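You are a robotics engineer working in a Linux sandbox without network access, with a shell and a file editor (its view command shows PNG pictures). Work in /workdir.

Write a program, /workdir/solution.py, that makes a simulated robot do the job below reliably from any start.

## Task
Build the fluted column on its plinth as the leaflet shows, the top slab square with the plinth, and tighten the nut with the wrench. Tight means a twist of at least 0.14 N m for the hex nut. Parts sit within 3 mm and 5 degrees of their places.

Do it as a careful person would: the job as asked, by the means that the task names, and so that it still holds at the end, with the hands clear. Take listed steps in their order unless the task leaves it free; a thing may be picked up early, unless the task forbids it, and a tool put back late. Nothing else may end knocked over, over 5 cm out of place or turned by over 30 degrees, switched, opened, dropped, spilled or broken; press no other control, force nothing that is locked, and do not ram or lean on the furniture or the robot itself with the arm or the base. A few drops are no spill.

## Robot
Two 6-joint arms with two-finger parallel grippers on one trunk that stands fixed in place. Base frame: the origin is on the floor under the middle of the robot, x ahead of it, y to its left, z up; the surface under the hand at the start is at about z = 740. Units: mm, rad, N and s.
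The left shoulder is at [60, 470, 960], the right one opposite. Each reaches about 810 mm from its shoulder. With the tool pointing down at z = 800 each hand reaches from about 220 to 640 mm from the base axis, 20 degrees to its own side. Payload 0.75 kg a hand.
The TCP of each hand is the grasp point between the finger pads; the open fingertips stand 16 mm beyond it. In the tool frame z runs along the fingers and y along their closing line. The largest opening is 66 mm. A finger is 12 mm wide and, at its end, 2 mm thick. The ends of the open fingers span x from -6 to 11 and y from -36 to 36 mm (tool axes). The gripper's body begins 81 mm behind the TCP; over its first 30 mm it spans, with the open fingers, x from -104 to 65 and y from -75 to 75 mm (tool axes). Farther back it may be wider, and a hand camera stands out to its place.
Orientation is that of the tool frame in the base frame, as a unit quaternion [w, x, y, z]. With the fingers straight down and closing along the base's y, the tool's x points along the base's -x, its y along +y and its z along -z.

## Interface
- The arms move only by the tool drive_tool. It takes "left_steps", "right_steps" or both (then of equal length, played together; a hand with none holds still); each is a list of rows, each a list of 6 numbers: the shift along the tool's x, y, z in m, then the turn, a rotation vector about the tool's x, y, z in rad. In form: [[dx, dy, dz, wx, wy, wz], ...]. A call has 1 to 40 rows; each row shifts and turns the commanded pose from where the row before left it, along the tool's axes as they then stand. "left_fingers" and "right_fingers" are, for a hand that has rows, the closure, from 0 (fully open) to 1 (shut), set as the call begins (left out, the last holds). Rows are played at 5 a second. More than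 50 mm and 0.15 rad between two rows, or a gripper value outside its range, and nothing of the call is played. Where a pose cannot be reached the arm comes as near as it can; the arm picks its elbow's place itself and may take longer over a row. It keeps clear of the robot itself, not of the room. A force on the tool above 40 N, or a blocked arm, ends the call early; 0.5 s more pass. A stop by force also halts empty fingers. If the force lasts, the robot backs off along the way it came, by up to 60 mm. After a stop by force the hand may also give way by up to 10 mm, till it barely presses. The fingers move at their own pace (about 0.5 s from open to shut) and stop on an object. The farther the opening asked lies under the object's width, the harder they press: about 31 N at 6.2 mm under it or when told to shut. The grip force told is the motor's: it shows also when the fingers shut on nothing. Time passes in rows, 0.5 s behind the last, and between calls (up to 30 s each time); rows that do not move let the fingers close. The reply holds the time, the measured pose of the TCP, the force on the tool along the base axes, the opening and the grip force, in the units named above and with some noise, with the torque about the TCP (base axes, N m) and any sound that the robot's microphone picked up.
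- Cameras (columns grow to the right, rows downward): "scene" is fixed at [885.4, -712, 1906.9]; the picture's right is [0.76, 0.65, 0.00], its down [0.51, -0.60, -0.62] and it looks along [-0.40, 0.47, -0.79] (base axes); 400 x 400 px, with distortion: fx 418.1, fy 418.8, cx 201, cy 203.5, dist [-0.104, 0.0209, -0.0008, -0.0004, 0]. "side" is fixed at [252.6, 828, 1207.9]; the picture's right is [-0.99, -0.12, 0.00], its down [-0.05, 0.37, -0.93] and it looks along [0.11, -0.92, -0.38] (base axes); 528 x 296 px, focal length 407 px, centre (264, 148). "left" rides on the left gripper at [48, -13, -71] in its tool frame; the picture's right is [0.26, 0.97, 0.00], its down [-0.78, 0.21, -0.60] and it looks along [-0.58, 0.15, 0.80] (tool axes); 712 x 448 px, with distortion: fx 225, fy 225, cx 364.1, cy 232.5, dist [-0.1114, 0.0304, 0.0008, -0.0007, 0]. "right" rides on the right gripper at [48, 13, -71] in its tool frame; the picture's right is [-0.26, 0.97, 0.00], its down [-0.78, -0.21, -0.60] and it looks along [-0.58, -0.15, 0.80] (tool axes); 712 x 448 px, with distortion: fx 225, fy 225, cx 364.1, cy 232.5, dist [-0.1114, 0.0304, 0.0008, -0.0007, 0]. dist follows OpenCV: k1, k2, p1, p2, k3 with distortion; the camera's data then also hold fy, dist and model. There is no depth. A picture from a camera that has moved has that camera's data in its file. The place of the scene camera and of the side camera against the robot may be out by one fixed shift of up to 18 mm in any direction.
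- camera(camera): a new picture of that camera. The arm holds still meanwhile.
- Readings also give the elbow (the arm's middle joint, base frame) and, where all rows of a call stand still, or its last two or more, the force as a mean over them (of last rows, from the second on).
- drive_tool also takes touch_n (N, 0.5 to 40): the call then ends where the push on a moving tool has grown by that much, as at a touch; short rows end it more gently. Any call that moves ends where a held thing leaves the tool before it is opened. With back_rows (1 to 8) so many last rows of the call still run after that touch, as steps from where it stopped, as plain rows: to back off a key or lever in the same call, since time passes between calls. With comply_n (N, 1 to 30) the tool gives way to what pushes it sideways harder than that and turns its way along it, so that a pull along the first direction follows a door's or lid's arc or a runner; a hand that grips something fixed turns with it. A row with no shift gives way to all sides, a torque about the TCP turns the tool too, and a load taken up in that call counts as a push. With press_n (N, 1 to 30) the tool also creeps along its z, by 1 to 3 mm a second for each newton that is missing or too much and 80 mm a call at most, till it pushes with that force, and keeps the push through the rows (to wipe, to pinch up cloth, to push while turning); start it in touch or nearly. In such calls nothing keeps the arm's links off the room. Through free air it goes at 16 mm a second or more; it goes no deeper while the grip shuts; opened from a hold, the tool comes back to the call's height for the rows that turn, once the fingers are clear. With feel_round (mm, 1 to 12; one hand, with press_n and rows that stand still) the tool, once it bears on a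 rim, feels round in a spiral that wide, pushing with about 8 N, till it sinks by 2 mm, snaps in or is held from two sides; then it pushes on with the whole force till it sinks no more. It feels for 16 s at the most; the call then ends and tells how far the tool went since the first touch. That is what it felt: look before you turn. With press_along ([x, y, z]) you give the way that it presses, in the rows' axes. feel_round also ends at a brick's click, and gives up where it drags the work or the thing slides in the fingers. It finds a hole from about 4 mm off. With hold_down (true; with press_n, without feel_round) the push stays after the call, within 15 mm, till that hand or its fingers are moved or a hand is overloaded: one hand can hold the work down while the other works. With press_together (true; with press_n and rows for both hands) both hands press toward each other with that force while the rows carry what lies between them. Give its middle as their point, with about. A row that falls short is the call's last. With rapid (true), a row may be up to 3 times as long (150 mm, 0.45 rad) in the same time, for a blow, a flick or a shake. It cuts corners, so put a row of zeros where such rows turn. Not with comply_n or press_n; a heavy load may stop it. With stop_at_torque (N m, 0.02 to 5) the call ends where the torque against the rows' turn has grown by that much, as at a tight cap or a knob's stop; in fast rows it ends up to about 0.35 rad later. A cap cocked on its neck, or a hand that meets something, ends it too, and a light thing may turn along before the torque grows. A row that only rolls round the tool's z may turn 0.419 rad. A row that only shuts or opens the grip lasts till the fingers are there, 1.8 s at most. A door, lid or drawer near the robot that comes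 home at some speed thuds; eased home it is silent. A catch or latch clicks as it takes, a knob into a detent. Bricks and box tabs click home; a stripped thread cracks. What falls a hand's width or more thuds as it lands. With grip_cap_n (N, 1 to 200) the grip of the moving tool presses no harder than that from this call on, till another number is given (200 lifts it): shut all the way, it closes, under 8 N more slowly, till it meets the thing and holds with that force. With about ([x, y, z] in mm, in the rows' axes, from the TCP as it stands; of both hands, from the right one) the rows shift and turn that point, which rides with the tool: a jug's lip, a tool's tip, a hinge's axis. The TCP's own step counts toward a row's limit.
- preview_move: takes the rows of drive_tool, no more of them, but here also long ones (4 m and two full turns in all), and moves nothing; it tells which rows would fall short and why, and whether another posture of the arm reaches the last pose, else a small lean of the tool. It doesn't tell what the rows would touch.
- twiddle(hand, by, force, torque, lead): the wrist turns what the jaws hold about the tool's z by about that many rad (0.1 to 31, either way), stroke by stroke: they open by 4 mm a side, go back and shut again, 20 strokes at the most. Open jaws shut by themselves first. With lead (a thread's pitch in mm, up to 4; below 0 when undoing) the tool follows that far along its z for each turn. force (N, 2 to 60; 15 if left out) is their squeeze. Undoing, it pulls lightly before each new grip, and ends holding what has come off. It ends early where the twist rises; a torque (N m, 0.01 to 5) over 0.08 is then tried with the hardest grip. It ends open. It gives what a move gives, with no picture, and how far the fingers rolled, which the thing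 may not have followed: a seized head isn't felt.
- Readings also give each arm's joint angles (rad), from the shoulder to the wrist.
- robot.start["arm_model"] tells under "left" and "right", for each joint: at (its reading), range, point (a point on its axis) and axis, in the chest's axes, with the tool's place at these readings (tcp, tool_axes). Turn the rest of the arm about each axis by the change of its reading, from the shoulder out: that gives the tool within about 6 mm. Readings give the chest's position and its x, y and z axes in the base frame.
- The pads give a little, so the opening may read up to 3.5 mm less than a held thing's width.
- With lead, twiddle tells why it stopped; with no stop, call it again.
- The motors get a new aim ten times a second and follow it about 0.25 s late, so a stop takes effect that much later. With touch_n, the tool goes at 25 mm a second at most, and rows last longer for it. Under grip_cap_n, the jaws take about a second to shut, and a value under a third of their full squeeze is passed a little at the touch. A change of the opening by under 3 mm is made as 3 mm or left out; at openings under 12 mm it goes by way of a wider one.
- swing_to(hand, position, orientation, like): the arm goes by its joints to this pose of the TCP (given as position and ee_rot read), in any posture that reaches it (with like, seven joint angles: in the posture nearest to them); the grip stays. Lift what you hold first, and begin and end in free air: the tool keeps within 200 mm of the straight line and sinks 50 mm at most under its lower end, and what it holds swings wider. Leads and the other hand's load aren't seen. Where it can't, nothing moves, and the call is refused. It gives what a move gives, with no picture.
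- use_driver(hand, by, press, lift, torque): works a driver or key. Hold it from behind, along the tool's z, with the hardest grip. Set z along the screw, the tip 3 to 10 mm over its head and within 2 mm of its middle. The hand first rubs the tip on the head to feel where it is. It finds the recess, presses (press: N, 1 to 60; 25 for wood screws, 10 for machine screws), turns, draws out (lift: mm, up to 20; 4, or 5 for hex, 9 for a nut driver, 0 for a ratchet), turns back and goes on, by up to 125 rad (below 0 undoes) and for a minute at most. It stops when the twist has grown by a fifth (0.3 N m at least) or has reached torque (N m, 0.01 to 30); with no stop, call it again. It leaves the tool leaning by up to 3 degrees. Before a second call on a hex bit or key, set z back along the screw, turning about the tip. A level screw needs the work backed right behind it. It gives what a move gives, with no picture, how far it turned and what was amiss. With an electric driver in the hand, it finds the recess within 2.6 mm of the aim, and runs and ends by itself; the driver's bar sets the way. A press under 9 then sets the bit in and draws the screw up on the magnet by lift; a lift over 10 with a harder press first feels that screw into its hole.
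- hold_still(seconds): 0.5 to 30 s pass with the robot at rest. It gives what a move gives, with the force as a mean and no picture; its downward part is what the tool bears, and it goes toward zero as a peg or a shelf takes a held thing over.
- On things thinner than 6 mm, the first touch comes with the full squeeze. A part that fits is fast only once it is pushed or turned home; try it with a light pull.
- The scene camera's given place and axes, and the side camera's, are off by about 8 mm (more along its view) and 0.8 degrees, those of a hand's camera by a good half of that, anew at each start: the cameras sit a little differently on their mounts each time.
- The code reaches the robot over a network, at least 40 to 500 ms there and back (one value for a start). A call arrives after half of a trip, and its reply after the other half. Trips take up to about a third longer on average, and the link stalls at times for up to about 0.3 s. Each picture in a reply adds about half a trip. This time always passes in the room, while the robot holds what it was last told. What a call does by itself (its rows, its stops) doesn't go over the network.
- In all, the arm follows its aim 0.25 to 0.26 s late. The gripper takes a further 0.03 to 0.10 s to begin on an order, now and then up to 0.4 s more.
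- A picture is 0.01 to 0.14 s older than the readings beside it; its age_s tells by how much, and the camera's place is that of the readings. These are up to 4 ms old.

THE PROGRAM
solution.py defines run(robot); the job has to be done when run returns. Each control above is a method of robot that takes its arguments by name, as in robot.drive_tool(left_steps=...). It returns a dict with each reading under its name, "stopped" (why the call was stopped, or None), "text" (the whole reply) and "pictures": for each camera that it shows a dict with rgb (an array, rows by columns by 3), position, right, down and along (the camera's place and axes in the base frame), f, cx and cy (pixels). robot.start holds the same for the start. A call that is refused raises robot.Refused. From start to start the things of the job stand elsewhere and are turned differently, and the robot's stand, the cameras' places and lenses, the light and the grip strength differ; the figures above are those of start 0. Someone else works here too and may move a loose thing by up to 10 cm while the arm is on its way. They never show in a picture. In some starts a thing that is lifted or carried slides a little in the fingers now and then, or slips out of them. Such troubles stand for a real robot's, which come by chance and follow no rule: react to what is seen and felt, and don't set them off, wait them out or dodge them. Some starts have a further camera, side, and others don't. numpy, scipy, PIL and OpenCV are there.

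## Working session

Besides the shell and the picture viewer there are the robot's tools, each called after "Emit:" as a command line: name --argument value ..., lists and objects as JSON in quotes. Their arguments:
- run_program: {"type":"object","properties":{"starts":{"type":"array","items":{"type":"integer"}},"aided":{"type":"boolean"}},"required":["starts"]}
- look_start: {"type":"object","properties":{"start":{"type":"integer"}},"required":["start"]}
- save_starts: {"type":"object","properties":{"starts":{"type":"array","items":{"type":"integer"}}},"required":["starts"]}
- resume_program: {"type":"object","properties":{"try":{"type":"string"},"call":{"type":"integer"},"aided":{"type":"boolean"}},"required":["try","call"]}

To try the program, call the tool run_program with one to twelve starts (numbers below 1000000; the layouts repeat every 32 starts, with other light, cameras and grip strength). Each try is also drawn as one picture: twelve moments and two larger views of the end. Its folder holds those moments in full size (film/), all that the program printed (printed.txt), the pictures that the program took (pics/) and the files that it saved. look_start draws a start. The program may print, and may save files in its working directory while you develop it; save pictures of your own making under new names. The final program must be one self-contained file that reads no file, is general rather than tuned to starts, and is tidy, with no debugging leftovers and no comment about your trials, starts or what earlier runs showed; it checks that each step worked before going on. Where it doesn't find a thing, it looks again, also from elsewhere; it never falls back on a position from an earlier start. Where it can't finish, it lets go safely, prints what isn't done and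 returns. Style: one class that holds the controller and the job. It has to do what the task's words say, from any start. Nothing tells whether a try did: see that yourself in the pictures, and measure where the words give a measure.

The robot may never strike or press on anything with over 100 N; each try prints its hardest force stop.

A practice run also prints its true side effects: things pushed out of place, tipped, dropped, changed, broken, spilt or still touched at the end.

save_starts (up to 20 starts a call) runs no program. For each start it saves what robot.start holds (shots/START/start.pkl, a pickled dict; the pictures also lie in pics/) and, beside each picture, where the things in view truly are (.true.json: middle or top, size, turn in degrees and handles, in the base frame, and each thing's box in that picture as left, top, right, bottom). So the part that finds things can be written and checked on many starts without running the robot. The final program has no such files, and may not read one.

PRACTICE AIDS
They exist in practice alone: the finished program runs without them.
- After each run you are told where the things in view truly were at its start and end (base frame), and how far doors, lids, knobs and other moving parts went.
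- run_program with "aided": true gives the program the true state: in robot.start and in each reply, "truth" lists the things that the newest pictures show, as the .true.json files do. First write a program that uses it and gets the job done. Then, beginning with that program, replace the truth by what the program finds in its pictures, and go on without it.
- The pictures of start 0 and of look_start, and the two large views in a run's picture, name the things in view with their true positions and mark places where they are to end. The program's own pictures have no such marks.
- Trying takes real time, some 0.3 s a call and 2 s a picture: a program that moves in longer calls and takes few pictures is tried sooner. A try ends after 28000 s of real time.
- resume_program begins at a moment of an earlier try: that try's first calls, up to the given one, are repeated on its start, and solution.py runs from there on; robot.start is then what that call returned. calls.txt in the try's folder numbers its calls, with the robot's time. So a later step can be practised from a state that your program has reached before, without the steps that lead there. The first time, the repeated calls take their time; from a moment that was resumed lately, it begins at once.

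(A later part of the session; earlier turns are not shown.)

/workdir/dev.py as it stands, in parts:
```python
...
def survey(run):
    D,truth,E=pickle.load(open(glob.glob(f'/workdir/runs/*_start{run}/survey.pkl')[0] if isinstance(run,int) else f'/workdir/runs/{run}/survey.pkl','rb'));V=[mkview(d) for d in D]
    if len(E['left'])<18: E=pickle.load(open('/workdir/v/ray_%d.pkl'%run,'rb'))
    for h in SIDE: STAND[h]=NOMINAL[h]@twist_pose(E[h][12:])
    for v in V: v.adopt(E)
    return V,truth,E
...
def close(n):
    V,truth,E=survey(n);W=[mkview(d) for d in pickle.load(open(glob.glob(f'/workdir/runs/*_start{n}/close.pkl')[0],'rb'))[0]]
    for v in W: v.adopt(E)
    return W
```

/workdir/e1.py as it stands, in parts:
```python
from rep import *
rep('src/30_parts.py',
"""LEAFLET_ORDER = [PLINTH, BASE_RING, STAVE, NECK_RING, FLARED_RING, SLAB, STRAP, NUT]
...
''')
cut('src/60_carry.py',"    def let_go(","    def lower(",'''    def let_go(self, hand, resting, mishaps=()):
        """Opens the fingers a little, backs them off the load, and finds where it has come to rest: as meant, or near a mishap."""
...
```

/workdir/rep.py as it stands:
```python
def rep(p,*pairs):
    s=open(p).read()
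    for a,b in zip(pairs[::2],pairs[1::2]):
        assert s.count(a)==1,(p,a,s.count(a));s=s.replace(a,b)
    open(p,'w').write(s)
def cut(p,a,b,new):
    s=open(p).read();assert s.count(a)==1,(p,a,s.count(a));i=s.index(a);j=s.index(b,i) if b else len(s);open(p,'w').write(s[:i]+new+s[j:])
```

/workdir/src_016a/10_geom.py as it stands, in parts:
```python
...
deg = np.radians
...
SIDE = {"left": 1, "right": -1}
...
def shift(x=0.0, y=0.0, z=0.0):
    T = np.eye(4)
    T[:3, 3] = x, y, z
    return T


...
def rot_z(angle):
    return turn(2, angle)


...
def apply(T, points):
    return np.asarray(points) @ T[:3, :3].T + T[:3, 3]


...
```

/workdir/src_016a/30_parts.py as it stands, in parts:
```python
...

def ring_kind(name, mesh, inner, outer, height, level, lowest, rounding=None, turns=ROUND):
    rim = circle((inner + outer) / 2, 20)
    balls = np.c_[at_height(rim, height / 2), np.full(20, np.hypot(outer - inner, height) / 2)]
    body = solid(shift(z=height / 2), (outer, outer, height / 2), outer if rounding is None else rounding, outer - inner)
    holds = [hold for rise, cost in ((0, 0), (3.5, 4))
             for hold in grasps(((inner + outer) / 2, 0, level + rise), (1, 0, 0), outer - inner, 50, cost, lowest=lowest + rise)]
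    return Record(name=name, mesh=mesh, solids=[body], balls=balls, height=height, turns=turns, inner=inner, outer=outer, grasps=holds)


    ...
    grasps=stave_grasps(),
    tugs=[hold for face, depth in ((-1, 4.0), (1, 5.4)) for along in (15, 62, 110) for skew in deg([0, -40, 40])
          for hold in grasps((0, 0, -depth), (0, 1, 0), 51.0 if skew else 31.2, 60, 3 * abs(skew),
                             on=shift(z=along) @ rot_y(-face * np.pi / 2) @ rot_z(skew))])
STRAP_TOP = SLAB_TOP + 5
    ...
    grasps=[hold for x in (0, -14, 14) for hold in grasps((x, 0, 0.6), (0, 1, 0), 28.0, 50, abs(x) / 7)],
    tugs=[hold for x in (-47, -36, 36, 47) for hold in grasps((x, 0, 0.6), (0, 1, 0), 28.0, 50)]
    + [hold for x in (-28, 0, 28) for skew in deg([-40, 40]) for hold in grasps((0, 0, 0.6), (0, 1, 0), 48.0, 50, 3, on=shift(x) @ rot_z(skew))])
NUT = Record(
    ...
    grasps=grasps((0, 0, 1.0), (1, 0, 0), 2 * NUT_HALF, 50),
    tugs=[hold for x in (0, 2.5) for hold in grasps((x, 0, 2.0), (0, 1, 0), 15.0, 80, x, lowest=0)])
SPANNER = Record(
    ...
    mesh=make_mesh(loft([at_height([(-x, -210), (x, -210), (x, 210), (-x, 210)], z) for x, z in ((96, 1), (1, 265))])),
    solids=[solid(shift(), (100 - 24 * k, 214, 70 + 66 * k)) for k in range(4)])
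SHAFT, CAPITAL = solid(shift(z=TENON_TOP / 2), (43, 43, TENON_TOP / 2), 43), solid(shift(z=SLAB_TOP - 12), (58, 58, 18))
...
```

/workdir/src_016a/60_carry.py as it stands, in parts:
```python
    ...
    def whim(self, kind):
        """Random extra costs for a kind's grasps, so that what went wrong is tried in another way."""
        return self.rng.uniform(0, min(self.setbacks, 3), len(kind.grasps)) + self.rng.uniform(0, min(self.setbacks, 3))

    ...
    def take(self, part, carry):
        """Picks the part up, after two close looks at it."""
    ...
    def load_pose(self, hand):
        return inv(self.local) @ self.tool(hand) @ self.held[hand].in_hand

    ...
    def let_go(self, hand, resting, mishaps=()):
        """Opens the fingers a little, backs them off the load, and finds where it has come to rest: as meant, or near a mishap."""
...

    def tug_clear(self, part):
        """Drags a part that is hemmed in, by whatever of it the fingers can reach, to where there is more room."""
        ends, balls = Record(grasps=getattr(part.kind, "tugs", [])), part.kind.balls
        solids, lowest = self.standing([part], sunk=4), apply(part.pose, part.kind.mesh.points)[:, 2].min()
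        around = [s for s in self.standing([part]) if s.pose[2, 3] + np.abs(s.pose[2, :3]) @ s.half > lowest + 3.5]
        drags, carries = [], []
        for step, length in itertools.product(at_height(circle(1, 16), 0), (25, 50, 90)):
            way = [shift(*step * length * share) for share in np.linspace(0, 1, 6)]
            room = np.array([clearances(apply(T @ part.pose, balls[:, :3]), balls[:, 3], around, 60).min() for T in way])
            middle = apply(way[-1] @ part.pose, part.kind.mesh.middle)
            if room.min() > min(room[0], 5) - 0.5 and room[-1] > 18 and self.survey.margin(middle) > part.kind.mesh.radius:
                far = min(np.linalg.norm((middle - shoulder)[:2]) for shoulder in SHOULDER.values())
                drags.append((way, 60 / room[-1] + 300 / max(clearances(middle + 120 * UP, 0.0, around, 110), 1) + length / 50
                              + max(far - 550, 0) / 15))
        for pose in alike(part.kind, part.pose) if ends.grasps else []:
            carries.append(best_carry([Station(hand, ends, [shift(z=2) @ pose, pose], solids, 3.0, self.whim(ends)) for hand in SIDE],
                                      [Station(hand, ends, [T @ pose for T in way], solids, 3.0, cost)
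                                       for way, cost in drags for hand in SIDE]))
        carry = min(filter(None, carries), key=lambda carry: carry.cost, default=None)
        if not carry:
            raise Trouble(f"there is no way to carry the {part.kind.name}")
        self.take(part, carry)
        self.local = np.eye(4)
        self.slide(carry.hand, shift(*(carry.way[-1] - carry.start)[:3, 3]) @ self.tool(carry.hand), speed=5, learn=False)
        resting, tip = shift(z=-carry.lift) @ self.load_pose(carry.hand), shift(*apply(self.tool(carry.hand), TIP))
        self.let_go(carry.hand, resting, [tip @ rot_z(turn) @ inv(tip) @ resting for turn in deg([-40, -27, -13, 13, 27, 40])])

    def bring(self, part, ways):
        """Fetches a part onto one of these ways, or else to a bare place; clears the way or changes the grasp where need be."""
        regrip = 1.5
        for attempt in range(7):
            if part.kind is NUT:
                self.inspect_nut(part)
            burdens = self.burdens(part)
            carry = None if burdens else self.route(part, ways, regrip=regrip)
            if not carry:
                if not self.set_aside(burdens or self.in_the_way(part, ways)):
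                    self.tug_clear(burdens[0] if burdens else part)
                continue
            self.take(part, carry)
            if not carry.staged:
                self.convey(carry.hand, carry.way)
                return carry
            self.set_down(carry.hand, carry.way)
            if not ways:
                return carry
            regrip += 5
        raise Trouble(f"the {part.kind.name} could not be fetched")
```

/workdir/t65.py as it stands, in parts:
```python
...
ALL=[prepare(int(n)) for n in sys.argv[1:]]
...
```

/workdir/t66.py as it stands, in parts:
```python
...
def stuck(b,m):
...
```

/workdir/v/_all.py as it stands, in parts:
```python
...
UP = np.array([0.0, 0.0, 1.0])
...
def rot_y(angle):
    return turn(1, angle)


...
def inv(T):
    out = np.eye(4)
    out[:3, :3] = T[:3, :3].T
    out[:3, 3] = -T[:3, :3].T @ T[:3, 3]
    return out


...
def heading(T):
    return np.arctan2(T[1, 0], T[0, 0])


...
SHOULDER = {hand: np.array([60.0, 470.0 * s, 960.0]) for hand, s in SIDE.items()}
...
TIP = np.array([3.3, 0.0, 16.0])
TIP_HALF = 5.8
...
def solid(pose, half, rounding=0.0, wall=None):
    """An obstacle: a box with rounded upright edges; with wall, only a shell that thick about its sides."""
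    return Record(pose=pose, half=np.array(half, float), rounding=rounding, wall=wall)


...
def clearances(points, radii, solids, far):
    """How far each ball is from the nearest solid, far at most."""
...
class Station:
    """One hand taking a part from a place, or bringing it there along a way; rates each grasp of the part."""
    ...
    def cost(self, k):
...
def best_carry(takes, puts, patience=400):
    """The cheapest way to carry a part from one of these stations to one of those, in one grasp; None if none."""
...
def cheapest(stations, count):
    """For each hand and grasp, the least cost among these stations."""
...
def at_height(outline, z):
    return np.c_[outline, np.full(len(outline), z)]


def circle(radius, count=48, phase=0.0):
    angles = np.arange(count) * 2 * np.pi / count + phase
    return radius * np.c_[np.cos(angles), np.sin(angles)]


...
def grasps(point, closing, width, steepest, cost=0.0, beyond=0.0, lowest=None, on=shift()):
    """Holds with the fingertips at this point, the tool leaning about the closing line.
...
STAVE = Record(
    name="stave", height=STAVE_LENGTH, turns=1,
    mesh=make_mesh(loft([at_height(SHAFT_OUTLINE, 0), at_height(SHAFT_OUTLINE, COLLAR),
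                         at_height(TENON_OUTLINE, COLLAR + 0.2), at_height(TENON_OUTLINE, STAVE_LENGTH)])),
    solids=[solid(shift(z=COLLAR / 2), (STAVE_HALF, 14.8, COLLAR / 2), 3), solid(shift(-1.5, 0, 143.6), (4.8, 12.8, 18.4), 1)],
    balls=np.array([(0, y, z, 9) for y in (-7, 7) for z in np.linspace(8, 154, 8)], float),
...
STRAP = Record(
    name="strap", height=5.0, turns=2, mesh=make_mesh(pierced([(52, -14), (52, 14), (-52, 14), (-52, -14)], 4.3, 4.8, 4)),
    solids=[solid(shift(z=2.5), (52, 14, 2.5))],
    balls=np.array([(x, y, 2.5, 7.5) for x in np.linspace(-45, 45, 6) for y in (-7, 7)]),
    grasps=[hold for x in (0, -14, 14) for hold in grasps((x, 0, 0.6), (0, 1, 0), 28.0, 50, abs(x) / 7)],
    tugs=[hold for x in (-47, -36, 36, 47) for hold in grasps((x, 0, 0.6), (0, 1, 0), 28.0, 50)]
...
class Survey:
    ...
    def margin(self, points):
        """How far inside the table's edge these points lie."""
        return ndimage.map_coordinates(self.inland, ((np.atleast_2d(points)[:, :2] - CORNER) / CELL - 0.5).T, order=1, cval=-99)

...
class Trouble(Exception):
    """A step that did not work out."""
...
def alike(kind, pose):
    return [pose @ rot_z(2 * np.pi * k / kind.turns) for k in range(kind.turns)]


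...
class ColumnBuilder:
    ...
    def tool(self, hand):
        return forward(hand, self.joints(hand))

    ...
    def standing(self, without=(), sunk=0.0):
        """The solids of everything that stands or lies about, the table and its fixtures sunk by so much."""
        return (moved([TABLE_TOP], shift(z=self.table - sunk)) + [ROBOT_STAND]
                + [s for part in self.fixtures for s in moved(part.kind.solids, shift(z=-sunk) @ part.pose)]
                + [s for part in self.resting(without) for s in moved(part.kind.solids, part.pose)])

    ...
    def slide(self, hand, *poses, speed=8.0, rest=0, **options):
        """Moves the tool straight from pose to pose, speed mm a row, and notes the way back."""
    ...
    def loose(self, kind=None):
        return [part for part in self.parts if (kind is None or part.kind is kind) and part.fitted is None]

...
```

```bash
cd /workdir && grep -n "^UPPER_ARM\|HAND =\|^HAND\|FOREARM" src/10_geom.py | head -3; cat > t82.py <<'E'
exec(open('t66.py').read().split("if __name__=='__main__':\n  ims")[0])
for n,(b,m) in zip(sys.argv[1:],ALL):
    p=b.loose(STRAP)[0]
    solids=b.standing([p]+b.loose(STAVE),sunk=4)
    for skew,w in ((0,28),(30,39),(40,48),(50,57)):
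      for lean in (50,60,70):
        ends=Record(grasps=[h for x in (-47,-36,-20,0,20,36,47) for s in (-1,1) for h in grasps((0,0,0.6),(0,1,0),w,lean,3,on=shift(x)@rot_z(deg(skew*s))) if lean==50 or abs(abs(np.degrees(h.lean))-lean)<1])
        for h in SIDE:
            L=[(Station(h,ends,[shift(z=2)@T,T],solids,3.0)) for T in alike(STRAP,p.pose)]
            R=[(s.bound[k],s,k) for s in L for k in np.nonzero(np.isfinite(s.bound))[0]];ok=[x for x in R if np.isfinite(x[1].cost(x[2]))]
            print(n,skew,lean,h,len(R),len(ok),[(round(np.degrees(ends.grasps[k].lean)),apply(s.way[-1]@ends.grasps[k].tool,TIP)[:2].round().tolist(),round(s.cost(k),1)) for _,s,k in ok][:4], why(*min(R,key=lambda x:x[0])[1:]) if R and not ok else '')
E
python3 t82.py 11 2>&1 | cut -c1-220
```

```text
108:UPPER_ARM, ELBOW_OFFSET, FOREARM, HAND = 300.0, 59.55, 300.0, 199.7
127:    roll = elbow @ shift(z=FOREARM) @ rot_z(-s * q[3])
163:    cosine = (x * x + y * y + z * z - link ** 2 - FOREARM ** 2) / (2 * link * FOREARM)
11 0 50 left 44 0 [] bound 2.1 room -23.9 step 2 ball [-11.    60.   -93.    26.36] solid [465.  40. 845.] [  4.   4. 105.]
11 0 50 right 0 0 [] 
11 0 60 left 24 0 [] bound 1.9 room -30.6 step 1 ball [ 50.   -13.   -78.    18.76] solid [465.  40. 752.] [60. 60. 12.]
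11 0 60 right 0 0 [] 
11 0 70 left 20 0 [] bound 2.5 room -37.3 step 1 ball [ 11.   -60.   -93.    26.36] solid [465.  40. 764.] [27.8 27.8 23.5]
11 0 70 right 0 0 [] 
11 30 50 left 22 0 [] bound 2.0 room -37.5 step 1 ball [ -82.      0.   -118.     39.36] solid [465.  40. 752.] [60. 60. 12.]
11 30 50 right 0 0 [] 
11 30 60 left 12 0 [] bound 2.1 room -37.4 step 3 ball [ -82.      0.   -118.     39.36] solid [465.  40. 845.] [  4.   4. 105.]
11 30 60 right 0 0 [] 
11 30 70 left 8 0 [] bound 2.8 room -37.3 step 1 ball [ 11.     0.   -93.    26.36] solid [465.  40. 764.] [27.8 27.8 23.5]
11 30 70 right 0 0 [] 
11 40 50 left 12 0 [] bound 2.7 room -37.5 step 1 ball [ -82.      0.   -118.     39.36] solid [465.  40. 752.] [60. 60. 12.]
11 40 50 right 0 0 [] 
11 40 60 left 8 0 [] bound 2.9 room -30.6 step 1 ball [ 50.   -13.   -78.    18.76] solid [465.  40. 752.] [60. 60. 12.]
11 40 60 right 0 0 [] 
11 40 70 left 4 0 [] bound 5.0 room -37.3 step 1 ball [ 11.    30.   -93.    26.36] solid [465.  40. 764.] [27.8 27.8 23.5]
11 40 70 right 0 0 [] 
11 50 50 left 0 0 [] 
11 50 50 right 60 4 [(-50, [611.0, -80.0], np.float64(6.5)), (-40, [574.0, -24.0], np.float64(8.9)), (-40, [574.0, -24.0], np.float64(8.9)), (-50, [611.0, -80.0], np.float64(6.5))] 
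11 50 60 left 0 0 [] 
11 50 60 right 28 0 [] bound 3.3 room -11.8 step 1 ball [10.64 38.31 -7.    5.98] solid [465.  40. 752.] [60. 60. 12.]
11 50 70 left 0 0 [] 
11 50 70 right 0 0 [] 
```

```bash
cd /workdir && grep -n "tugs\|tug_clear" src/*.py && python3 - <<'E'
from rep import *
rep('src/30_parts.py','''def ring_kind(''','''def tug(width, lowest_tip, steepest, on, skew=0.0):
    """Holds for dragging a lying part.  Fingers that come askew open wider, and swing the part into line as they close."""
    opening = (width + 2 * TIP_HALF * abs(np.sin(skew))) / np.cos(skew)
    return Record(swing=on @ rot_z(skew) @ inv(on),
                  grasps=grasps((0, 0, lowest_tip), (0, 1, 0), opening, steepest, 3 * abs(skew), on=on @ rot_z(skew)))


def ring_kind(''')
rep('src/30_parts.py','''    tugs=[hold for face, depth in ((-1, 4.0), (1, 5.4)) for along in (15, 62, 110) for skew in deg([0, -40, 40])
          for hold in grasps((0, 0, -depth), (0, 1, 0), 51.0 if skew else 31.2, 60, 3 * abs(skew),
                             on=shift(z=along) @ rot_y(-face * np.pi / 2) @ rot_z(skew))])''',
'''    tugs=[tug(31.2, -depth, 60, shift(z=along) @ rot_y(-face * np.pi / 2), skew)
          for face, depth in ((-1, 4.0), (1, 5.4)) for along in (15, 62, 110) for skew in deg([0, -40, 40])])''')
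rep('src/30_parts.py','''    tugs=[hold for x in (-47, -36, 36, 47) for hold in grasps((x, 0, 0.6), (0, 1, 0), 28.0, 50)]
    + [hold for x in (-28, 0, 28) for skew in deg([-40, 40]) for hold in grasps((0, 0, 0.6), (0, 1, 0), 48.0, 50, 3, on=shift(x) @ rot_z(skew))])''',
'''    tugs=[tug(28.0, 0.6, 50, shift(x)) for x in (36, 47)]
    + [tug(28.0, 0.6, 50, shift(x), skew) for x in (0, 15, 28) for skew in deg([-50, -35, 35, 50])])''')
rep('src/30_parts.py','''    tugs=[hold for x in (0, 2.5) for hold in grasps((x, 0, 2.0), (0, 1, 0), 15.0, 80, x, lowest=0)])''',
'''    tugs=[Record(swing=shift(), grasps=grasps((x, 0, 2.0), (0, 1, 0), 15.0, 80, x, lowest=0)) for x in (0, 2.5)])''')
cut('src/60_carry.py','    def tug_clear(self, part):','    def bring(self','''    def drags(self, part, pose):
        """Straight ways, as shifts, that take a part from this pose to where there is more room, each with a cost."""
        balls, mesh, drags = part.kind.balls, part.kind.mesh, []
        lowest = apply(pose, mesh.points)[:, 2].min()
        around = [s for s in self.standing([part]) if s.pose[2, 3] + np.abs(s.pose[2, :3]) @ s.half > lowest + 3.5]
        for step, length in itertools.product(at_height(circle(1, 16), 0), (25, 50, 90)):
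            way = [shift(*step * length * share) for share in np.linspace(0, 1, 6)]
            room = np.array([clearances(apply(T @ pose, balls[:, :3]), balls[:, 3], around, 60).min() for T in way])
            middle = apply(way[-1] @ pose, mesh.middle)
            if room.min() > min(room[0], 5) - 0.5 and room[-1] > 12 and self.survey.margin(middle) > mesh.radius:
                far = min(np.linalg.norm((middle - shoulder)[:2]) for shoulder in SHOULDER.values())
                drags.append((way, 60 / room[-1] + 300 / max(clearances(middle + 120 * UP, 0.0, around, 110), 1) + length / 50
                              + max(far - 550, 0) / 15 + max(-room[0] - 2, 0)))
        return drags

    def tug_clear(self, part):
        """Drags a part that is hemmed in, by whatever of it the fingers can reach, to where there is more room."""
        solids, options = self.standing([part], sunk=4), []
        for pose, holds, hand in itertools.product(alike(part.kind, part.pose), getattr(part.kind, "tugs", []), SIDE):
            takes = [Station(hand, holds, [shift(z=2) @ pose, pose], solids, 3.0, self.whim(holds))]
            if np.isfinite(cheapest(takes, len(holds.grasps))[hand]).any():
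                puts = [Station(hand, holds, [T @ pose for T in way], solids, 3.0, cost) for way, cost in self.drags(part, pose @ holds.swing)]
                options += [(carry, holds.swing) for carry in [best_carry(takes, puts)] if carry]
        if not options:
            raise Trouble(f"there is no way to carry the {part.kind.name}")
        carry, swing = min(options, key=lambda option: option[0].cost)
        self.take(part, carry)
        self.local = np.eye(4)
        self.slide(carry.hand, shift(*(carry.way[-1] - carry.start)[:3, 3]) @ self.tool(carry.hand), speed=5, learn=False)
        resting, tip = shift(z=-carry.lift) @ self.load_pose(carry.hand) @ swing, shift(*apply(self.tool(carry.hand), TIP))
        self.let_go(carry.hand, resting, [tip @ rot_z(turn) @ inv(tip) @ resting for turn in deg([-50, -37, -25, -12, 12, 25, 37, 50])])

''')
E
python3 build.py final >/dev/null; python3 t65.py 11 27 19 31 2>&1 | cut -c1-600
```

```text
src/30_parts.py:102:    tugs=[hold for face, depth in ((-1, 4.0), (1, 5.4)) for along in (15, 62, 110) for skew in deg([0, -40, 40])
src/30_parts.py:111:    tugs=[hold for x in (-47, -36, 36, 47) for hold in grasps((x, 0, 0.6), (0, 1, 0), 28.0, 50)]
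src/30_parts.py:117:    tugs=[hold for x in (0, 2.5) for hold in grasps((x, 0, 2.0), (0, 1, 0), 15.0, 80, x, lowest=0)])
src/60_carry.py:261:    def tug_clear(self, part):
src/60_carry.py:263:        ends, balls = Record(grasps=getattr(part.kind, "tugs", [])), part.kind.balls
src/60_carry.py:298:                    self.tug_clear(burdens[0] if burdens else part)
11 [465.  40.] *rM-20(8.5) BRr-30(5.0) lA-30(2.5) lA+20(2.6) lA-30(2.7) lA-30(2.6) lA-40(4.2) rA-30(3.2) *lM+20(12.1) rA-30(4.4) *lM-10(11.9) *lM-30(10.7) lA-40(4.2) | NRr-40(3.9) FRr-40(3.3) SLr-40(3.4) [Looking again, because there is no way to carry the strap.] [stock] [Looking again, because there is no way to carry the strap.] [Not done: fit the strap, fit the nut, run the nut down, tighten the nut.] calls 313 t 575 cpu 30
27 [465. -60.] BRr-30(4.8) rA-30(2.6) lA-40(2.9) lA-50(3.1) lA-40(3.6) rA-50(4.4) lA-30(4.7) lA-60(5.7) lB-40(7.6) | NRr-20(3.2) FRr-20(2.7) SLr-30(3.0) STl-30(59.5) STl-40(6.3) NUr-20(4.5) sweep 60 lean -30 SPr-10(4.3) [The column is built and its nut is tight.] calls 341 t 623 cpu 19
19 [515. -10.] BRr-30(5.0) lA-40(2.8) lA-50(3.5) lA+30(3.9) rM-30(4.8) lA-30(4.9) lB-40(8.1) lA+60(9.0) *lM+20(12.1) rA-30(3.7) | NRr-30(3.8) FRr-40(3.6) SLr-40(3.4) STl-50(7.1) NUr-30(13.3) NUr-40(5.3) sweep 60 lean -40 SPl-30(5.1) [The column is built and its nut is tight.] calls 352 t 622 cpu 21
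31 [465.  40.] BRr-30(5.0) ST*r+20(4.8) lA-30(2.5) lA-20(2.7) lA-20(2.7) lA+10(3.3) lA-40(4.6) lA-50(4.7) *lM+20(12.1) rA-30(4.4) *lM+20(12.0) rA-30(4.0) | NRr-40(3.9) FRr-40(3.5) SLr-40(3.4) STr+40(3.7) NUl-20(7.8) sweep 120 lean -40 SPl-10(3.7) [The column is built and its nut is tight.] calls 376 t 691 cpu 21
```

```bash
cd /workdir && cat > t82.py <<'E'
exec(open('t66.py').read().split("if __name__=='__main__':\n  ims")[0])
for n,(b,m) in zip(sys.argv[1:],ALL):
    b.tug_clear=lambda p:(_ for _ in ()).throw(Trouble('x'))
    p,w=stuck(b,m);print(n,p.kind.name,p.pose[:3,3])
    solids=b.standing([p],sunk=4)
    for pose,holds,hand in itertools.product(alike(p.kind,p.pose),p.kind.tugs,SIDE):
        s=Station(hand,holds,[shift(z=2)@pose,pose],solids,3.0)
        ks=np.nonzero(np.isfinite(s.bound))[0];ok=[k for k in ks if np.isfinite(s.cost(k))]
        if len(ks) and not ok and n=='11' and hand=='right': print('   blocked',apply(pose@holds.grasps[0].tool,TIP).round(),why(s,ks[np.argmin(s.bound[ks])]))
        if ok:
            D=b.drags(p,pose@holds.swing);puts=[Station(hand,holds,[T@pose for T in way],solids,3.0,c) for way,c in D]
            c=best_carry([s],puts)
            print(hand,'tip',apply(pose@holds.grasps[0].tool,TIP).round(),'swing',round(np.degrees(heading(holds.swing))),[(round(np.degrees(holds.grasps[k].lean)),round(s.cost(k),1)) for k in ok],'drags',len(D),c and (round(c.cost,1),(c.way[-1]-c.start)[:2,3].round()))
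            print('      ',[(w[-1][:2,3].round().tolist(),round(c)) for w,c in sorted(D,key=lambda d:d[1])[:6]])
E
python3 t82.py 11 27 2>&1 | cut -c1-250
```

```text
11 strap [585. -41. 740.]
   blocked [585. -41. 745.] bound 3.1 room -11.5 step 1 ball [-11.    60.   -93.    26.36] solid [ 732. -210.  736.] [100. 214.  70.]
   blocked [577. -29. 745.] bound 3.0 room -9.5 step 1 ball [ -82.     -0.   -118.     39.36] solid [450.   0. 686.] [ 900. 1100.   50.]
   blocked [569. -18. 745.] bound 3.0 room -9.5 step 1 ball [ -82.     -0.   -118.     39.36] solid [450.   0. 686.] [ 900. 1100.   50.]
   blocked [585. -41. 745.] bound 3.1 room -11.5 step 1 ball [-11.    60.   -93.    26.36] solid [ 732. -210.  736.] [100. 214.  70.]
   blocked [593. -53. 745.] bound 3.3 room -20.2 step 1 ball [ 11.   -60.   -93.    26.36] solid [ 732. -210.  736.] [100. 214.  70.]
   blocked [601. -64. 745.] bound 3.5 room -23.2 step 1 ball [ 11.   -60.   -93.    26.36] solid [ 732. -210.  736.] [100. 214.  70.]
27 strap [587. 144. 740.]
left tip [586. 129. 745.] swing 50 [(-20, np.float64(3.9)), (10, np.float64(6.0))] drags 10 None
       [([64.0, 64.0], 42), ([83.0, 34.0], 43), ([46.0, 19.0], 43), ([50.0, 0.0], 43), ([90.0, 0.0], 44), ([-0.0, -90.0], 44)]
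left tip [586. 116. 745.] swing 50 [(-40, np.float64(6.2)), (-30, np.float64(2.1)), (-20, np.float64(2.8)), (20, np.float64(3.9)), (30, np.float64(2.4))] drags 8 (np.float64(59.5), array([  0., -90.]))
       [([64.0, 64.0], 46), ([83.0, 34.0], 46), ([-34.0, -83.0], 47), ([-0.0, -90.0], 48), ([90.0, 0.0], 48), ([83.0, -34.0], 49)]
```

```bash
cd /workdir && sed -i 's/for x in (0, 15, 28) for skew in deg(\[-50, -35, 35, 50\])/for x in (0, 15, 30, 45) for skew in deg([-50, -35, 35, 50])/' src/30_parts.py && python3 build.py final >/dev/null; python3 t82.py 11 27 2>&1 | cut -c1-250 | grep -v blocked; python3 t65.py 11 | cut -c1-600
```

```text
11 strap [585. -41. 740.]
27 strap [587. 144. 740.]
left tip [586. 129. 745.] swing 50 [(-20, np.float64(3.9)), (10, np.float64(6.0))] drags 10 None
       [([64.0, 64.0], 42), ([83.0, 34.0], 43), ([46.0, 19.0], 43), ([50.0, 0.0], 43), ([90.0, 0.0], 44), ([-0.0, -90.0], 44)]
left tip [586. 114. 745.] swing 35 [(-20, np.float64(5.5))] drags 11 None
       [([64.0, 64.0], 39), ([34.0, 83.0], 40), ([46.0, 19.0], 40), ([83.0, 34.0], 40), ([50.0, 0.0], 41), ([46.0, -19.0], 42)]
left tip [586. 114. 745.] swing 50 [(-40, np.float64(6.1)), (-30, np.float64(2.1)), (-20, np.float64(2.8)), (20, np.float64(4.0)), (30, np.float64(2.4))] drags 8 (np.float64(60.5), array([83., 34.]))
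       [([64.0, 64.0], 46), ([83.0, 34.0], 46), ([-34.0, -83.0], 47), ([-0.0, -90.0], 48), ([90.0, 0.0], 48), ([83.0, -34.0], 49)]
left tip [585.  99. 745.] swing 35 [(-30, np.float64(2.4)), (-20, np.float64(3.9)), (20, np.float64(3.3)), (30, np.float64(2.6))] drags 9 None
       [([64.0, 64.0], 45), ([83.0, 34.0], 46), ([90.0, 0.0], 47), ([-0.0, -90.0], 48), ([50.0, 0.0], 48), ([-34.0, -83.0], 48)]
left tip [585.  99. 745.] swing 50 [(-40, np.float64(5.8)), (-30, np.float64(2.2)), (-20, np.float64(3.3)), (20, np.float64(5.5)), (30, np.float64(2.9))] drags 6 (np.float64(60.4), array([83., 34.]))
       [([83.0, 34.0], 46), ([90.0, 0.0], 48), ([-0.0, -90.0], 48), ([34.0, -83.0], 48), ([83.0, -34.0], 49), ([64.0, -64.0], 49)]
11 [465.  40.] *rM-20(8.5) BRr-30(5.0) lA-30(2.5) lA+20(2.6) lA-30(2.7) lA-30(2.6) lA-40(4.2) rA-30(3.2) *lM+20(12.1) rA-30(4.4) *lM-10(11.9) *lM-30(10.7) lA-40(4.2) | NRr-40(3.9) FRr-40(3.3) SLr-40(3.4) [Looking again, because there is no way to carry the strap.] [stock] [Looking again, because there is no way to carry the strap.] [Not done: fit the strap, fit the nut, run the nut down, tighten the nut.] calls 313 t 575 cpu 30
```

```bash
cd /workdir && python3 - <<'E'
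from rep import *
rep('src/30_parts.py','''    solids=[solid(shift(), (100 - 24 * k, 214, 70 + 66 * k)) for k in range(4)])''',
'''    solids=[solid(shift(), (50, 214, 130))] + [solid(shift(side * 46, 0, 132) @ rot_y(-side * 0.345), (7, 214, 143)) for side in (-1, 1)])''')
E
python3 build.py final >/dev/null; python3 t82.py 11  2>&1 | cut -c1-250 ; python3 t65.py 11 | cut -c1-600
```

```text
11 strap [585. -41. 740.]
right tip [585. -41. 745.] swing -50 [(-50, np.float64(3.9)), (-40, np.float64(5.1)), (40, np.float64(4.6))] drags 19 (np.float64(19.8), array([-34., -83.]))
       [([-34.0, -83.0], 9), ([-64.0, -64.0], 10), ([-19.0, -46.0], 11), ([-10.0, -23.0], 13), ([-35.0, -35.0], 13), ([-18.0, -18.0], 13)]
right tip [577. -29. 745.] swing -50 [(-50, np.float64(3.8)), (-40, np.float64(4.9)), (40, np.float64(4.5))] drags 17 (np.float64(18.9), array([-34., -83.]))
       [([-34.0, -83.0], 8), ([-64.0, -64.0], 10), ([-19.0, -46.0], 11), ([-0.0, -90.0], 11), ([-0.0, -50.0], 12), ([-0.0, -25.0], 12)]
   blocked [568. -16. 745.] bound 3.0 room -9.5 step 1 ball [ -82.     -0.   -118.     39.36] solid [450.   0. 686.] [ 900. 1100.   50.]
   blocked [560.  -4. 745.] bound 2.9 room -11.2 step 1 ball [  1.87 -38.51  -7.     5.98] solid [465.  40. 752.] [60. 60. 12.]
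right tip [585. -41. 745.] swing -50 [(-50, np.float64(3.9)), (-40, np.float64(5.1)), (40, np.float64(4.6))] drags 19 (np.float64(19.8), array([-34., -83.]))
       [([-34.0, -83.0], 9), ([-64.0, -64.0], 10), ([-19.0, -46.0], 11), ([-10.0, -23.0], 13), ([-35.0, -35.0], 13), ([-18.0, -18.0], 13)]
right tip [593. -53. 745.] swing -50 [(-50, np.float64(4.6)), (-40, np.float64(5.4)), (40, np.float64(5.0))] drags 15 (np.float64(22.3), array([-34., -83.]))
       [([-34.0, -83.0], 10), ([-64.0, -64.0], 10), ([-35.0, -35.0], 13), ([-19.0, -46.0], 13), ([-23.0, -10.0], 14), ([-18.0, -18.0], 14)]
   blocked [602. -66. 745.] bound 3.5 room -5.3 step 1 ball [ 11.   -60.   -93.    26.36] solid [ 686. -210.  868.] [  7. 214. 143.]
   blocked [610. -78. 745.] bound 3.9 room -13.2 step 1 ball [ 11.   -60.   -93.    26.36] solid [ 686. -210.  868.] [  7. 214. 143.]
   blocked [610. -78. 745.] bound 5.9 room -13.2 step 4 ball [ 11.    60.   -93.    26.36] solid [490.  15. 831.] [ 6.3  14.8  62.65]
11 [465.  40.] *rM-20(8.5) BRr-30(5.0) lA-30(2.5) lA+20(2.6) lA-30(2.7) lA-30(2.6) lA-40(4.2) rA-30(3.2) *lM+20(12.1) rA-30(4.4) *lM-10(11.9) *lM-30(10.7) lA-40(4.2) | NRr-40(3.9) FRr-40(3.3) SLr-40(3.4) STr-50(18.9) STr-50(3.7) NUl-20(6.7) sweep 120 lean -40 SPl-10(3.7) [The column is built and its nut is tight.] calls 407 t 740 cpu 33
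```

```bash
cd /workdir && cat src/70_job.py src/80_run.py
```

```text
    # ------------------------------------------------------------ the steps of the job

    def on_plinth(self, z):
        return self.plinth.pose @ shift(z=z)

    def off_axis(self, pose):
        return np.linalg.norm((pose[:3, 3] - self.plinth.pose[:3, 3])[:2])

    def seats(self, kind):
        """The empty places in the column for parts of this kind."""
        place = SEATS[kind.name][0]
        if kind is not STAVE:
            return alike(kind, self.plinth.pose @ place)
        slots = [self.plinth.pose @ rot_z(k * np.pi / 4) @ place for k in range(8)]
        return [slot for slot in slots if all(gap(part.fitted, slot)[0] > 8 for part in self.column())]

    def note_if_seated(self, part):
        """Counts a part as fitted if it was seen in a place of its kind; the nut may be anywhere down the thread."""
        for seat in self.seats(part.kind):
            if part.kind is NUT:
                seat = seat @ shift(z=np.clip(part.pose[2, 3] - seat[2, 3], STRAP_TOP - ROD_TOP + 4.7, 0))
            off = inv(seat) @ part.pose
            if (np.abs([*off[:3, 3], *np.degrees([np.arccos(min(off[2, 2], 1)), heading(off)])]) < SEATS[part.kind.name][1]).all():
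                part.fitted, part.pose = seat, seat @ rot_z(heading(off) * (part.kind is not STAVE))
                return

    def askew(self, kind):
        """The poses in which a top ring may hang on the tenons, caught on one of them."""
        room = (TENON_TOP - SEATS[kind.name][0][2, 3]) / (2 * kind.inner) if kind in TOP_RINGS else 0
        return [self.on_plinth(TENON_TOP) @ rot_z(way) @ shift(0.5 - kind.inner, 0, -1.85 * kind.inner * np.sin(tilt)) @ rot_y(-tilt) @ shift(kind.inner)
                for way in deg(np.arange(0, 360, 30)) for tilt in (0.62 * room, room) if room]

    def seat(self, hand, seat):
        """Lets the load go over its place and looks whether it has come to rest there."""
        part = self.held[hand]
        self.let_go(hand, seat, self.askew(part.kind))
        self.note_if_seated(part)

    def fit_base_ring(self):
        part = self.loose(BASE_RING)[0]
        heights = (32, 32, 7, 3) if self.off_axis(part.pose) < 25 else (205, 32, 110, 7, 3)
        carry = self.bring(part, [([seat @ shift(z=z) for z in heights], 0) for seat in self.seats(BASE_RING)])
        hand, seat = carry.hand, carry.way[-1] @ shift(z=-3)
        self.guide(hand, [seat @ shift(z=9)], [1.5, 1.5, 1.5, 1, 1, 5], tries=2)
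        self.gauge(hand)
        self.guide(hand, [seat @ shift(z=6.5)], [0.4, 0.4, 1.0, 0.7, 0.7, 5], speed=2)
        drop = max(STEP_TOP - PLINTH_TOP + 0.3 - self.fingertip_level(hand), 1)
        self.guide(hand, [seat @ shift(z=drop)], [0.6, 0.6, 1.2, 1.5, 1.5, 5], speed=2, tries=3, touching=True)
        self.seat(hand, seat)

    def fingertip_level(self, hand):
        """The height of the fingertips' lower corner in the load's own axes."""
        return apply(inv(self.held[hand].in_hand), TIP + [[TIP_HALF, 0, 0], [-TIP_HALF, 0, 0]])[:, 2].min()

    def fit_stave(self):
        """Stands the next stave in a slot: of all pairings of staves with slots, a pair that is easy now."""
        for part in self.loose():
            if part.kind is not STAVE and self.setbacks < 2 and self.hemmed_in_later(part):
                self.bring(part, [])
        staves, slots = self.loose(STAVE), self.seats(STAVE)
        astray = [part for part in staves if self.off_axis(part.pose) < 65]
        if astray:
            staves, slots = astray[:1], [min(slots, key=lambda slot: gap(slot, astray[0].pose)[0])]
        ways = [[([slot @ shift(22, 0, 34)] * 2 + [slot @ shift(-0.8, 0, 22), slot @ shift(-0.7, 0, drop)], extra)
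                 for drop, extra in ((3, 0), (10, 1))] for slot in slots]
        puts = [self.puts(staves[0], way, ignoring=staves) for way in ways]
        ideal = np.array([carry_costs(self.takes(part, ignoring=staves), puts) for part in staves])
        puts = [self.puts(Part(STAVE, None), way) for way in ways]
        present = np.array([carry_costs(self.takes(part), puts) for part in staves])
        urgent = np.array([self.hemmed_in_later(part) for part in staves])[:, None]
        i, j = min(zip(*linear_sum_assignment(ideal + 0.3 * present)), key=lambda pair: (present - 0.5 * ideal - 12 * urgent)[pair])
        carry = self.bring(staves[i], ways[j])
        hand, way = carry.hand, carry.way
        self.guide(hand, [way[2] @ shift(6)], [2, 1.0, 1.5, 0.6, 0.8, 2], tries=3)
        self.guide(hand, [way[2]], [0.7, 0.7, 1.4, 0.4, 0.5, 1.2], speed=3, tries=6, touching=True)
        self.guide(hand, [way[3]], [1.5, 0.8, 1.8, 0.5, 0.6, 1.5], speed=3, tries=4, touching=True)
        self.seat(hand, slots[j])

    def fit_top_ring(self, kind):
        """Slips a ring over the tenons like a lid, the side away from the fingers first, and lets it slide home."""
        stages = [dipped(kind, *stage) for stage in (STRAIGHT if kind is SLAB else ROLLING)]
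        above = shift(z=4 - apply(stages[0], kind.mesh.points)[:, 2].min()) @ stages[0]
        rise = shift(z=TENON_TOP - SEATS[kind.name][0][2, 3])
        carry = self.bring(self.loose(kind)[0], [([seat @ rise @ step for step in [shift(z=20) @ above, above, *stages, shift(z=1.5)]], 0)
                                                 for seat in self.seats(kind)[::max(kind.turns // 8, 1)]])
        hand, top = carry.hand, carry.way[-1] @ shift(z=-1.5)
        home = shift(0.6 if kind is SLAB else 3, 0, -6.3) @ rot_y(-deg(3))
        for attempt in range(4):
            self.guide(hand, [top @ stages[0]], [1.2, 0.6, 1.2, 0.7, 1, 2], speed=2.5, tries=5, touching=True)
            self.guide(hand, [top @ step for step in stages[1:] + [home]], [1.2, 1.5, 1.0, 1.5, 1.5, 2], speed=1.5, tries=2, touching=True)
            self.gauge(hand)
            rim = apply(inv(top) @ self.load_pose(hand), at_height(circle(kind.inner), 0))
            if rim[:, 2].max() < -2.0:
                return self.seat(hand, top @ inv(rise))
            self.guide(hand, [top @ shift(z=6) @ stages[-1], top @ above], [3, 3, 3, 2, 2, 3], speed=3, tries=0)
            self.gauge(hand)
        raise Trouble(f"the {kind.name} does not go over the tenons")

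    def thread_on(self, hand, top, depth):
        """Lowers the load's hole over the rod's tip by so much; top is its pose on the tip."""
        for attempt in range(5):
            aside = shift(*self.rng.normal(0, 0.4 * min(attempt, 2), 2))
            self.guide(hand, [top @ aside @ shift(z=2.5)], [0.4, 0.4, 0.9, 0.8, 0.8, 2], speed=4)
            self.guide(hand, [top @ aside @ shift(z=-depth)], [1, 1, 1, 1, 1, 2], speed=1.5, tries=0, touching=True)
            self.gauge(hand)
            if (inv(top) @ self.load_pose(hand))[2, 3] < -depth / 2:
                return
            self.guide(hand, [top @ shift(z=6)], [2, 2, 2, 2, 2, 3], speed=3, tries=0)
            self.gauge(hand)
        raise Trouble(f"the {self.held[hand].kind.name} does not go onto the rod")

    def fit_strap(self):
        part = self.loose(STRAP)[0]
        heights = (26, 26, 8, 1) if self.off_axis(part.pose) < 8 else (32, 23, 8, 1)
        carry = self.bring(part, [([seat @ shift(z=z) for z in heights], 0) for seat in self.seats(STRAP)])
        seat = carry.way[-1] @ shift(z=-1)
        self.thread_on(carry.hand, seat @ shift(z=ROD_TOP - SLAB_TOP), 5.5)
        self.guide(carry.hand, [seat @ shift(z=1.5)], [1.5, 1.5, 1.2, 1.5, 1.5, 0.8], speed=2.5, tries=4, touching=True)
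        self.seat(carry.hand, seat)

    def start_nut(self):
        """Sets the nut on the rod's thread and gives it its first turn."""
        part, tops = self.loose(NUT)[0], [self.on_plinth(ROD_TOP) @ rot_z(yaw) for yaw in deg(np.arange(0, 360, 15))]
        ways = [([top @ shift(z=20), top @ shift(z=7)] + [top @ shift(z=-4) @ rot_z(-a) for a in deg(np.arange(0, sweep + 1, 30))], extra)
                for top in tops for sweep, extra in ((120, 0), (60, 1.5))]
        carry = self.bring(part, ways)
        hand, sweep = carry.hand, deg(30) * (len(carry.way) - 3)
        self.thread_on(hand, carry.way[2] @ shift(z=4), 4.7)
        seat = carry.way[2] @ shift(z=-0.7)
        with suppress(Trouble):
            self.swivel(hand, self.local @ seat, inv(part.in_hand), 0, -sweep, PITCH * sweep / (2 * np.pi))
        self.seat(hand, seat @ rot_z(-sweep))

    def nut_on_rod(self):
        return next(part for part in self.column() if part.kind is NUT)

    def spot_nut(self, nut, view):
        """Finds the nut's height and turn on the rod; returns how far (rad) it is turned from where it was thought."""
        self.local = self.sight(view)
        view.move(inv(self.local))
        fit = best_fit(NUT.mesh, [nut.pose @ rot_z(a) for a in deg([0, 20, -20])], [view], [0.7, 0.7, 1.5, 0.03, 0.03, 0.2],
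                       self.blockers([nut]))
        if fit.score < 0.3:
            raise Trouble("the nut is not to be seen on the rod")
        off = wrap(heading(inv(nut.pose) @ fit.pose), np.pi / 3)
        nut.pose = self.on_plinth(fit.pose[2, 3] - self.plinth.pose[2, 3]) @ rot_z(heading(inv(self.plinth.pose) @ nut.pose) + off)
        nut.fitted = nut.pose
        return off

    def plan_strokes(self, nut):
        """The hand and grasp, the nut's pose at the start of a stroke, and the widest sweep that is easy."""
        solids, best = self.standing([nut], sunk=4), None
        for sweep, hand, pose in itertools.product(deg([180, 120, 60]), SIDE, alike(NUT, nut.pose)):
            station = Station(hand, NUT, [pose @ rot_z(-a) for a in np.linspace(sweep + 0.05, -0.15, 9)], solids, 8, self.whim(NUT))
            for k in np.argsort(station.bound):
                rest = NUT.grasps[k].cost + 10 / sweep
                if station.bound[k] + rest < (best.cost if best else np.inf) and np.isfinite(station.cost(k)):
                    best = Record(cost=station.bound[k] + rest, hand=hand, grasp=NUT.grasps[k], start=pose, sweep=sweep)
        if not best:
            raise Trouble("no hand can turn the nut")
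        return best

    def spin(self, hand, axis, hold, start, stop):
        """Grips the nut lightly, turns it from one angle toward the other and lets go; returns the angle reached."""
        T = axis @ rot_z(start) @ hold
        self.slide(hand, T, speed=3, rest=1, learn=False)
        self.settle(hand, T, shift(*TIP), [1.5, 1.2, 1.1, 2, 2, 3], tries=2, learn=False)
        self.fingers(hand, 0, rest=2, grip_cap_n=LIGHT_GRIP)
        try:
            self.swivel(hand, axis, hold, start, stop, PITCH * (start - stop) / (2 * np.pi))
        except Trouble:
            stop = (start + stop) / 2 + heading(rot_z(-(start + stop) / 2) @ inv(axis) @ self.tool(hand) @ inv(hold))
        self.fingers(hand, NUT_CLEAR, grip_cap_n=200)
        return stop

    def run_nut_down(self):
        """Spins the nut down to the strap.  The last strokes are odd twelfths of a turn, so its flats show if it stays behind."""
        nut = self.nut_on_rod()
        plan, twelfth = self.plan_strokes(nut), deg(30)
        hand, tool = plan.hand, plan.grasp.tool
        nut.pose = plan.start
        self.park(OTHER[hand])
        self.fingers(hand, NUT_CLEAR)
        self.travel(hand, inverse(hand, nut.pose @ shift(z=16) @ tool))
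        self.slide(hand, nut.pose @ shift(z=4) @ tool, rest=2)
        self.spot_nut(nut, self.picture(hand))
        heights, stalls = [], 0
        while stalls < 2:
            heights.append(nut.pose[2, 3] - self.plinth.pose[2, 3] - STRAP_TOP)
            left = np.median(heights[-3:])
            if len(heights) > 100 or (len(heights) > 16 and left > 1.5 and np.median(heights[-16:-13]) - left < 0.8):
                raise Trouble("the nut does not run down")
            level = shift(z=nut.pose[2, 3] - plan.start[2, 3]) @ plan.start
            start = wrap(heading(inv(level) @ nut.pose) + twelfth / 2, 2 * twelfth) - twelfth / 2
            count = max(round((start + plan.sweep) / twelfth - 0.3), 1)
            if left < 0.6 + plan.sweep / 4:
                count = 3 if count >= 3 and not stalls else 1
            stop = self.spin(hand, self.local @ level, shift(z=-np.clip(left - 1.2, -0.4, 2)) @ tool, start, start - count * twelfth)
            level = level @ shift(z=PITCH * (stop - start) / (2 * np.pi))
            anew = wrap(stop + twelfth / 2, 2 * twelfth) - twelfth / 2
            self.swivel(hand, self.local @ level @ shift(z=2.5), tool, stop, anew, -1.0, deg(7.8), rest=2)
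            self.trail[hand] = [shift(z=25) @ self.tool(hand)]
            nut.pose = level @ rot_z(anew)
            behind = self.spot_nut(nut, self.picture(hand))
            stalls = stalls + 1 if abs(behind) > deg(11) and left < 1.5 else 0
        self.withdraw(hand)
        self.snug, self.turned = True, 0.0

    def twist_felt(self, hand):
        """The clockwise twist (N m) on the load, from the last joint's torque and from how far that joint trails."""
        axis, trailing = self.tool(hand)[:3, 2], SIDE[hand] * (self.read_joints(hand) - self.command[hand])[5]
        return ((ROLL_STIFFNESS * trailing - axis @ self.reply[hand + "_wrist_torque"]) / 2 - ROLL_FRICTION) / abs(axis[2])

    def pull_spanner(self, hand, axis, start, stop):
        """Turns the spanner in small steps from one angle toward the other, until the nut is tight; returns the angle reached."""
        tool, twists, step = inv(self.held[hand].in_hand), [0.0], deg(5)
        while start - step > stop - 0.01 and not self.tight:
            self.swivel(hand, self.local @ axis, tool, start, start - step, step=step / 2.5, rest=2)
            start -= step
            twists.append(self.twist_felt(hand))
            self.turned += step * (twists[-1] > 0.03)
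            self.tight = min(twists[-2:]) > (TIGHT if self.turned > TIGHT_TURN else 1.7 * TIGHT)
        return start

    def tighten(self):
        """Sets the spanner on the nut's flats and turns it, stroke by stroke, until the twist is felt."""
        nut, part, beside, flats = self.nut_on_rod(), self.loose(SPANNER)[0], shift(-22, 0, 6), deg(31.5)
        jaws = [(nut.pose @ rot_z(flats + k * deg(15)), k % 4 / 4) for k in range(24)]
        carry = self.bring(part, [([jaw @ shift(z=20) @ beside, jaw @ beside]
                                   + [jaw @ rot_z(-a) @ shift(x) for a in np.linspace(0, sweep, 4) for x in (-20, 0)], lost + narrow)
                                  for jaw, lost in jaws for sweep, narrow in ((deg(105), 0), (deg(75), 1.5))])
        hand, first = carry.hand, carry.way[3]
        last, angle = heading(inv(first) @ carry.way[-1]), 0.0
        for stroke in range(8):
            start = -((heading(inv(nut.pose) @ first) - flats + 0.01) % deg(60)) + 0.01
            if abs(start - angle) > 0.02:
                self.swivel(hand, self.local @ first, beside @ inv(part.in_hand), angle, start, rest=2)
                self.gauge(hand)
            self.guide(hand, [first @ rot_z(start) @ shift(-16)], [1.5, 0.5, 0.7, 1, 0.7, 0.8], speed=2.5, tries=7)
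            self.guide(hand, [first @ rot_z(start)], [1.2, 1.2, 1.2, 1, 1, 1], speed=2, tries=1, touching=True)
            try:
                self.pull_spanner(hand, first, start, last)
            finally:
                angle = heading(inv(first) @ self.load_pose(hand)) + deg(4.7)
                jaw, tool = self.local @ first @ rot_z(angle), inv(part.in_hand)
                nut.pose = nut.fitted = first @ rot_z(angle - deg(30))
                self.withdraw(hand, jaw @ tool, jaw @ shift(-20) @ tool, jaw @ beside @ tool, speed=3)
            if self.tight:
                self.withdraw(hand, shift(z=20) @ self.tool(hand))
                return self.unload(hand)
        raise Trouble("the nut does not come tight")

    def return_spanner(self):
        carry = self.bring(self.loose(SPANNER)[0], [([shift(z=LIFT) @ self.spanner_home] * 2 + [self.spanner_home], 0)])
        self.lower(carry.hand, self.spanner_home)

    # ------------------------------------------------------------ the job as a whole

    def spanner_is_home(self):
        if self.spanner_home is None:
            return True
        return any(part.in_hand is None and np.less(gap(part.pose, self.spanner_home), (25, 0.2)).all() for part in self.loose(SPANNER))

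    def steps_left(self):
        """What is still to do, in the leaflet's order: in words, the kind of thing that it takes, and how."""
        methods = {BASE_RING.name: self.fit_base_ring, STAVE.name: self.fit_stave, STRAP.name: self.fit_strap, NUT.name: self.start_nut}
        steps = [(f"fit the {kind.name}", kind, methods.get(kind.name, functools.partial(self.fit_top_ring, kind)))
                 for kind in LEAFLET_ORDER[1:] for count in range(self.missing(kind) + len(self.loose(kind)))]
        steps += [("run the nut down", NUT, self.run_nut_down)] * (not self.snug)
        steps += [("tighten the nut", SPANNER, self.tighten)] * (not self.tight)
        return steps + [("put the spanner back", SPANNER, self.return_spanner)] * (not self.spanner_is_home())

    def free_hand(self, hand):
        """After a step went wrong: backs the hand out, sets down what it still holds, and parks it."""
        load = self.held[hand]
        if load:
            self.reply = self.robot.hold_still(seconds=1.0)
            if self.width(hand) < 4:
                load.pose, load.in_hand, self.held[hand] = self.tool(hand) @ load.in_hand, None, None
                self.parts.remove(load)
                self.lost.append(load)
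        elif self.width(hand) >= 4 and self.reply[hand + "_finger_force"] > 2:
            self.fingers(hand, self.width(hand) + 12, rest=3, grip_cap_n=200)
        with suppress(Trouble):
            self.withdraw(hand)
        if self.held[hand]:
            with suppress(Trouble):
                self.unload(hand)
        self.park(hand)
        if self.held[hand]:
            raise Trouble(f"the {load.kind.name} could not be set down")
        self.fingers(hand, OPEN, grip_cap_n=200)

    def free_hands(self):
        for hand in sorted(SIDE, key=lambda hand: self.tool(hand)[2, 3]):
            self.free_hand(hand)

    def advance(self):
        """Does the next step, looking over the table first if anything is in doubt."""
        if not self.calibrated:
            self.take_stock(self.calibrate())
        elif self.in_doubt:
            self.free_hands()
            self.take_stock(self.tour(scatter=1.0))
        self.in_doubt, before = False, self.steps_left()
        if not before:
            return
        words, kind, step = before[0]
        if not self.loose(kind) and step != self.run_nut_down:
            raise Trouble(f"no {kind.name} is to be seen")
        step()
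        if [words for words, _, _ in self.steps_left()] == [words for words, _, _ in before]:
            self.setbacks += 1
            print(f"Could not {words} this time.")
        else:
            self.setbacks = 0

    def build(self):
        for attempt in range(MOST_STEPS):
            if not (self.steps_left() or self.in_doubt) or self.setbacks > MOST_SETBACKS:
                break
            try:
                self.advance()
            except Trouble as trouble:
                self.setbacks, self.in_doubt = self.setbacks + 1, True
                print(f"Looking again, because {trouble}.")
        for attempt in range(3):
            with suppress(Trouble):
                self.free_hands()
                break
        left = dict.fromkeys(words for words, _, _ in self.steps_left())
        print("Not done: " + ", ".join(left) + "." if left else "The column is built and its nut is tight.")


def run(robot):
    ColumnBuilder(robot).build()
```

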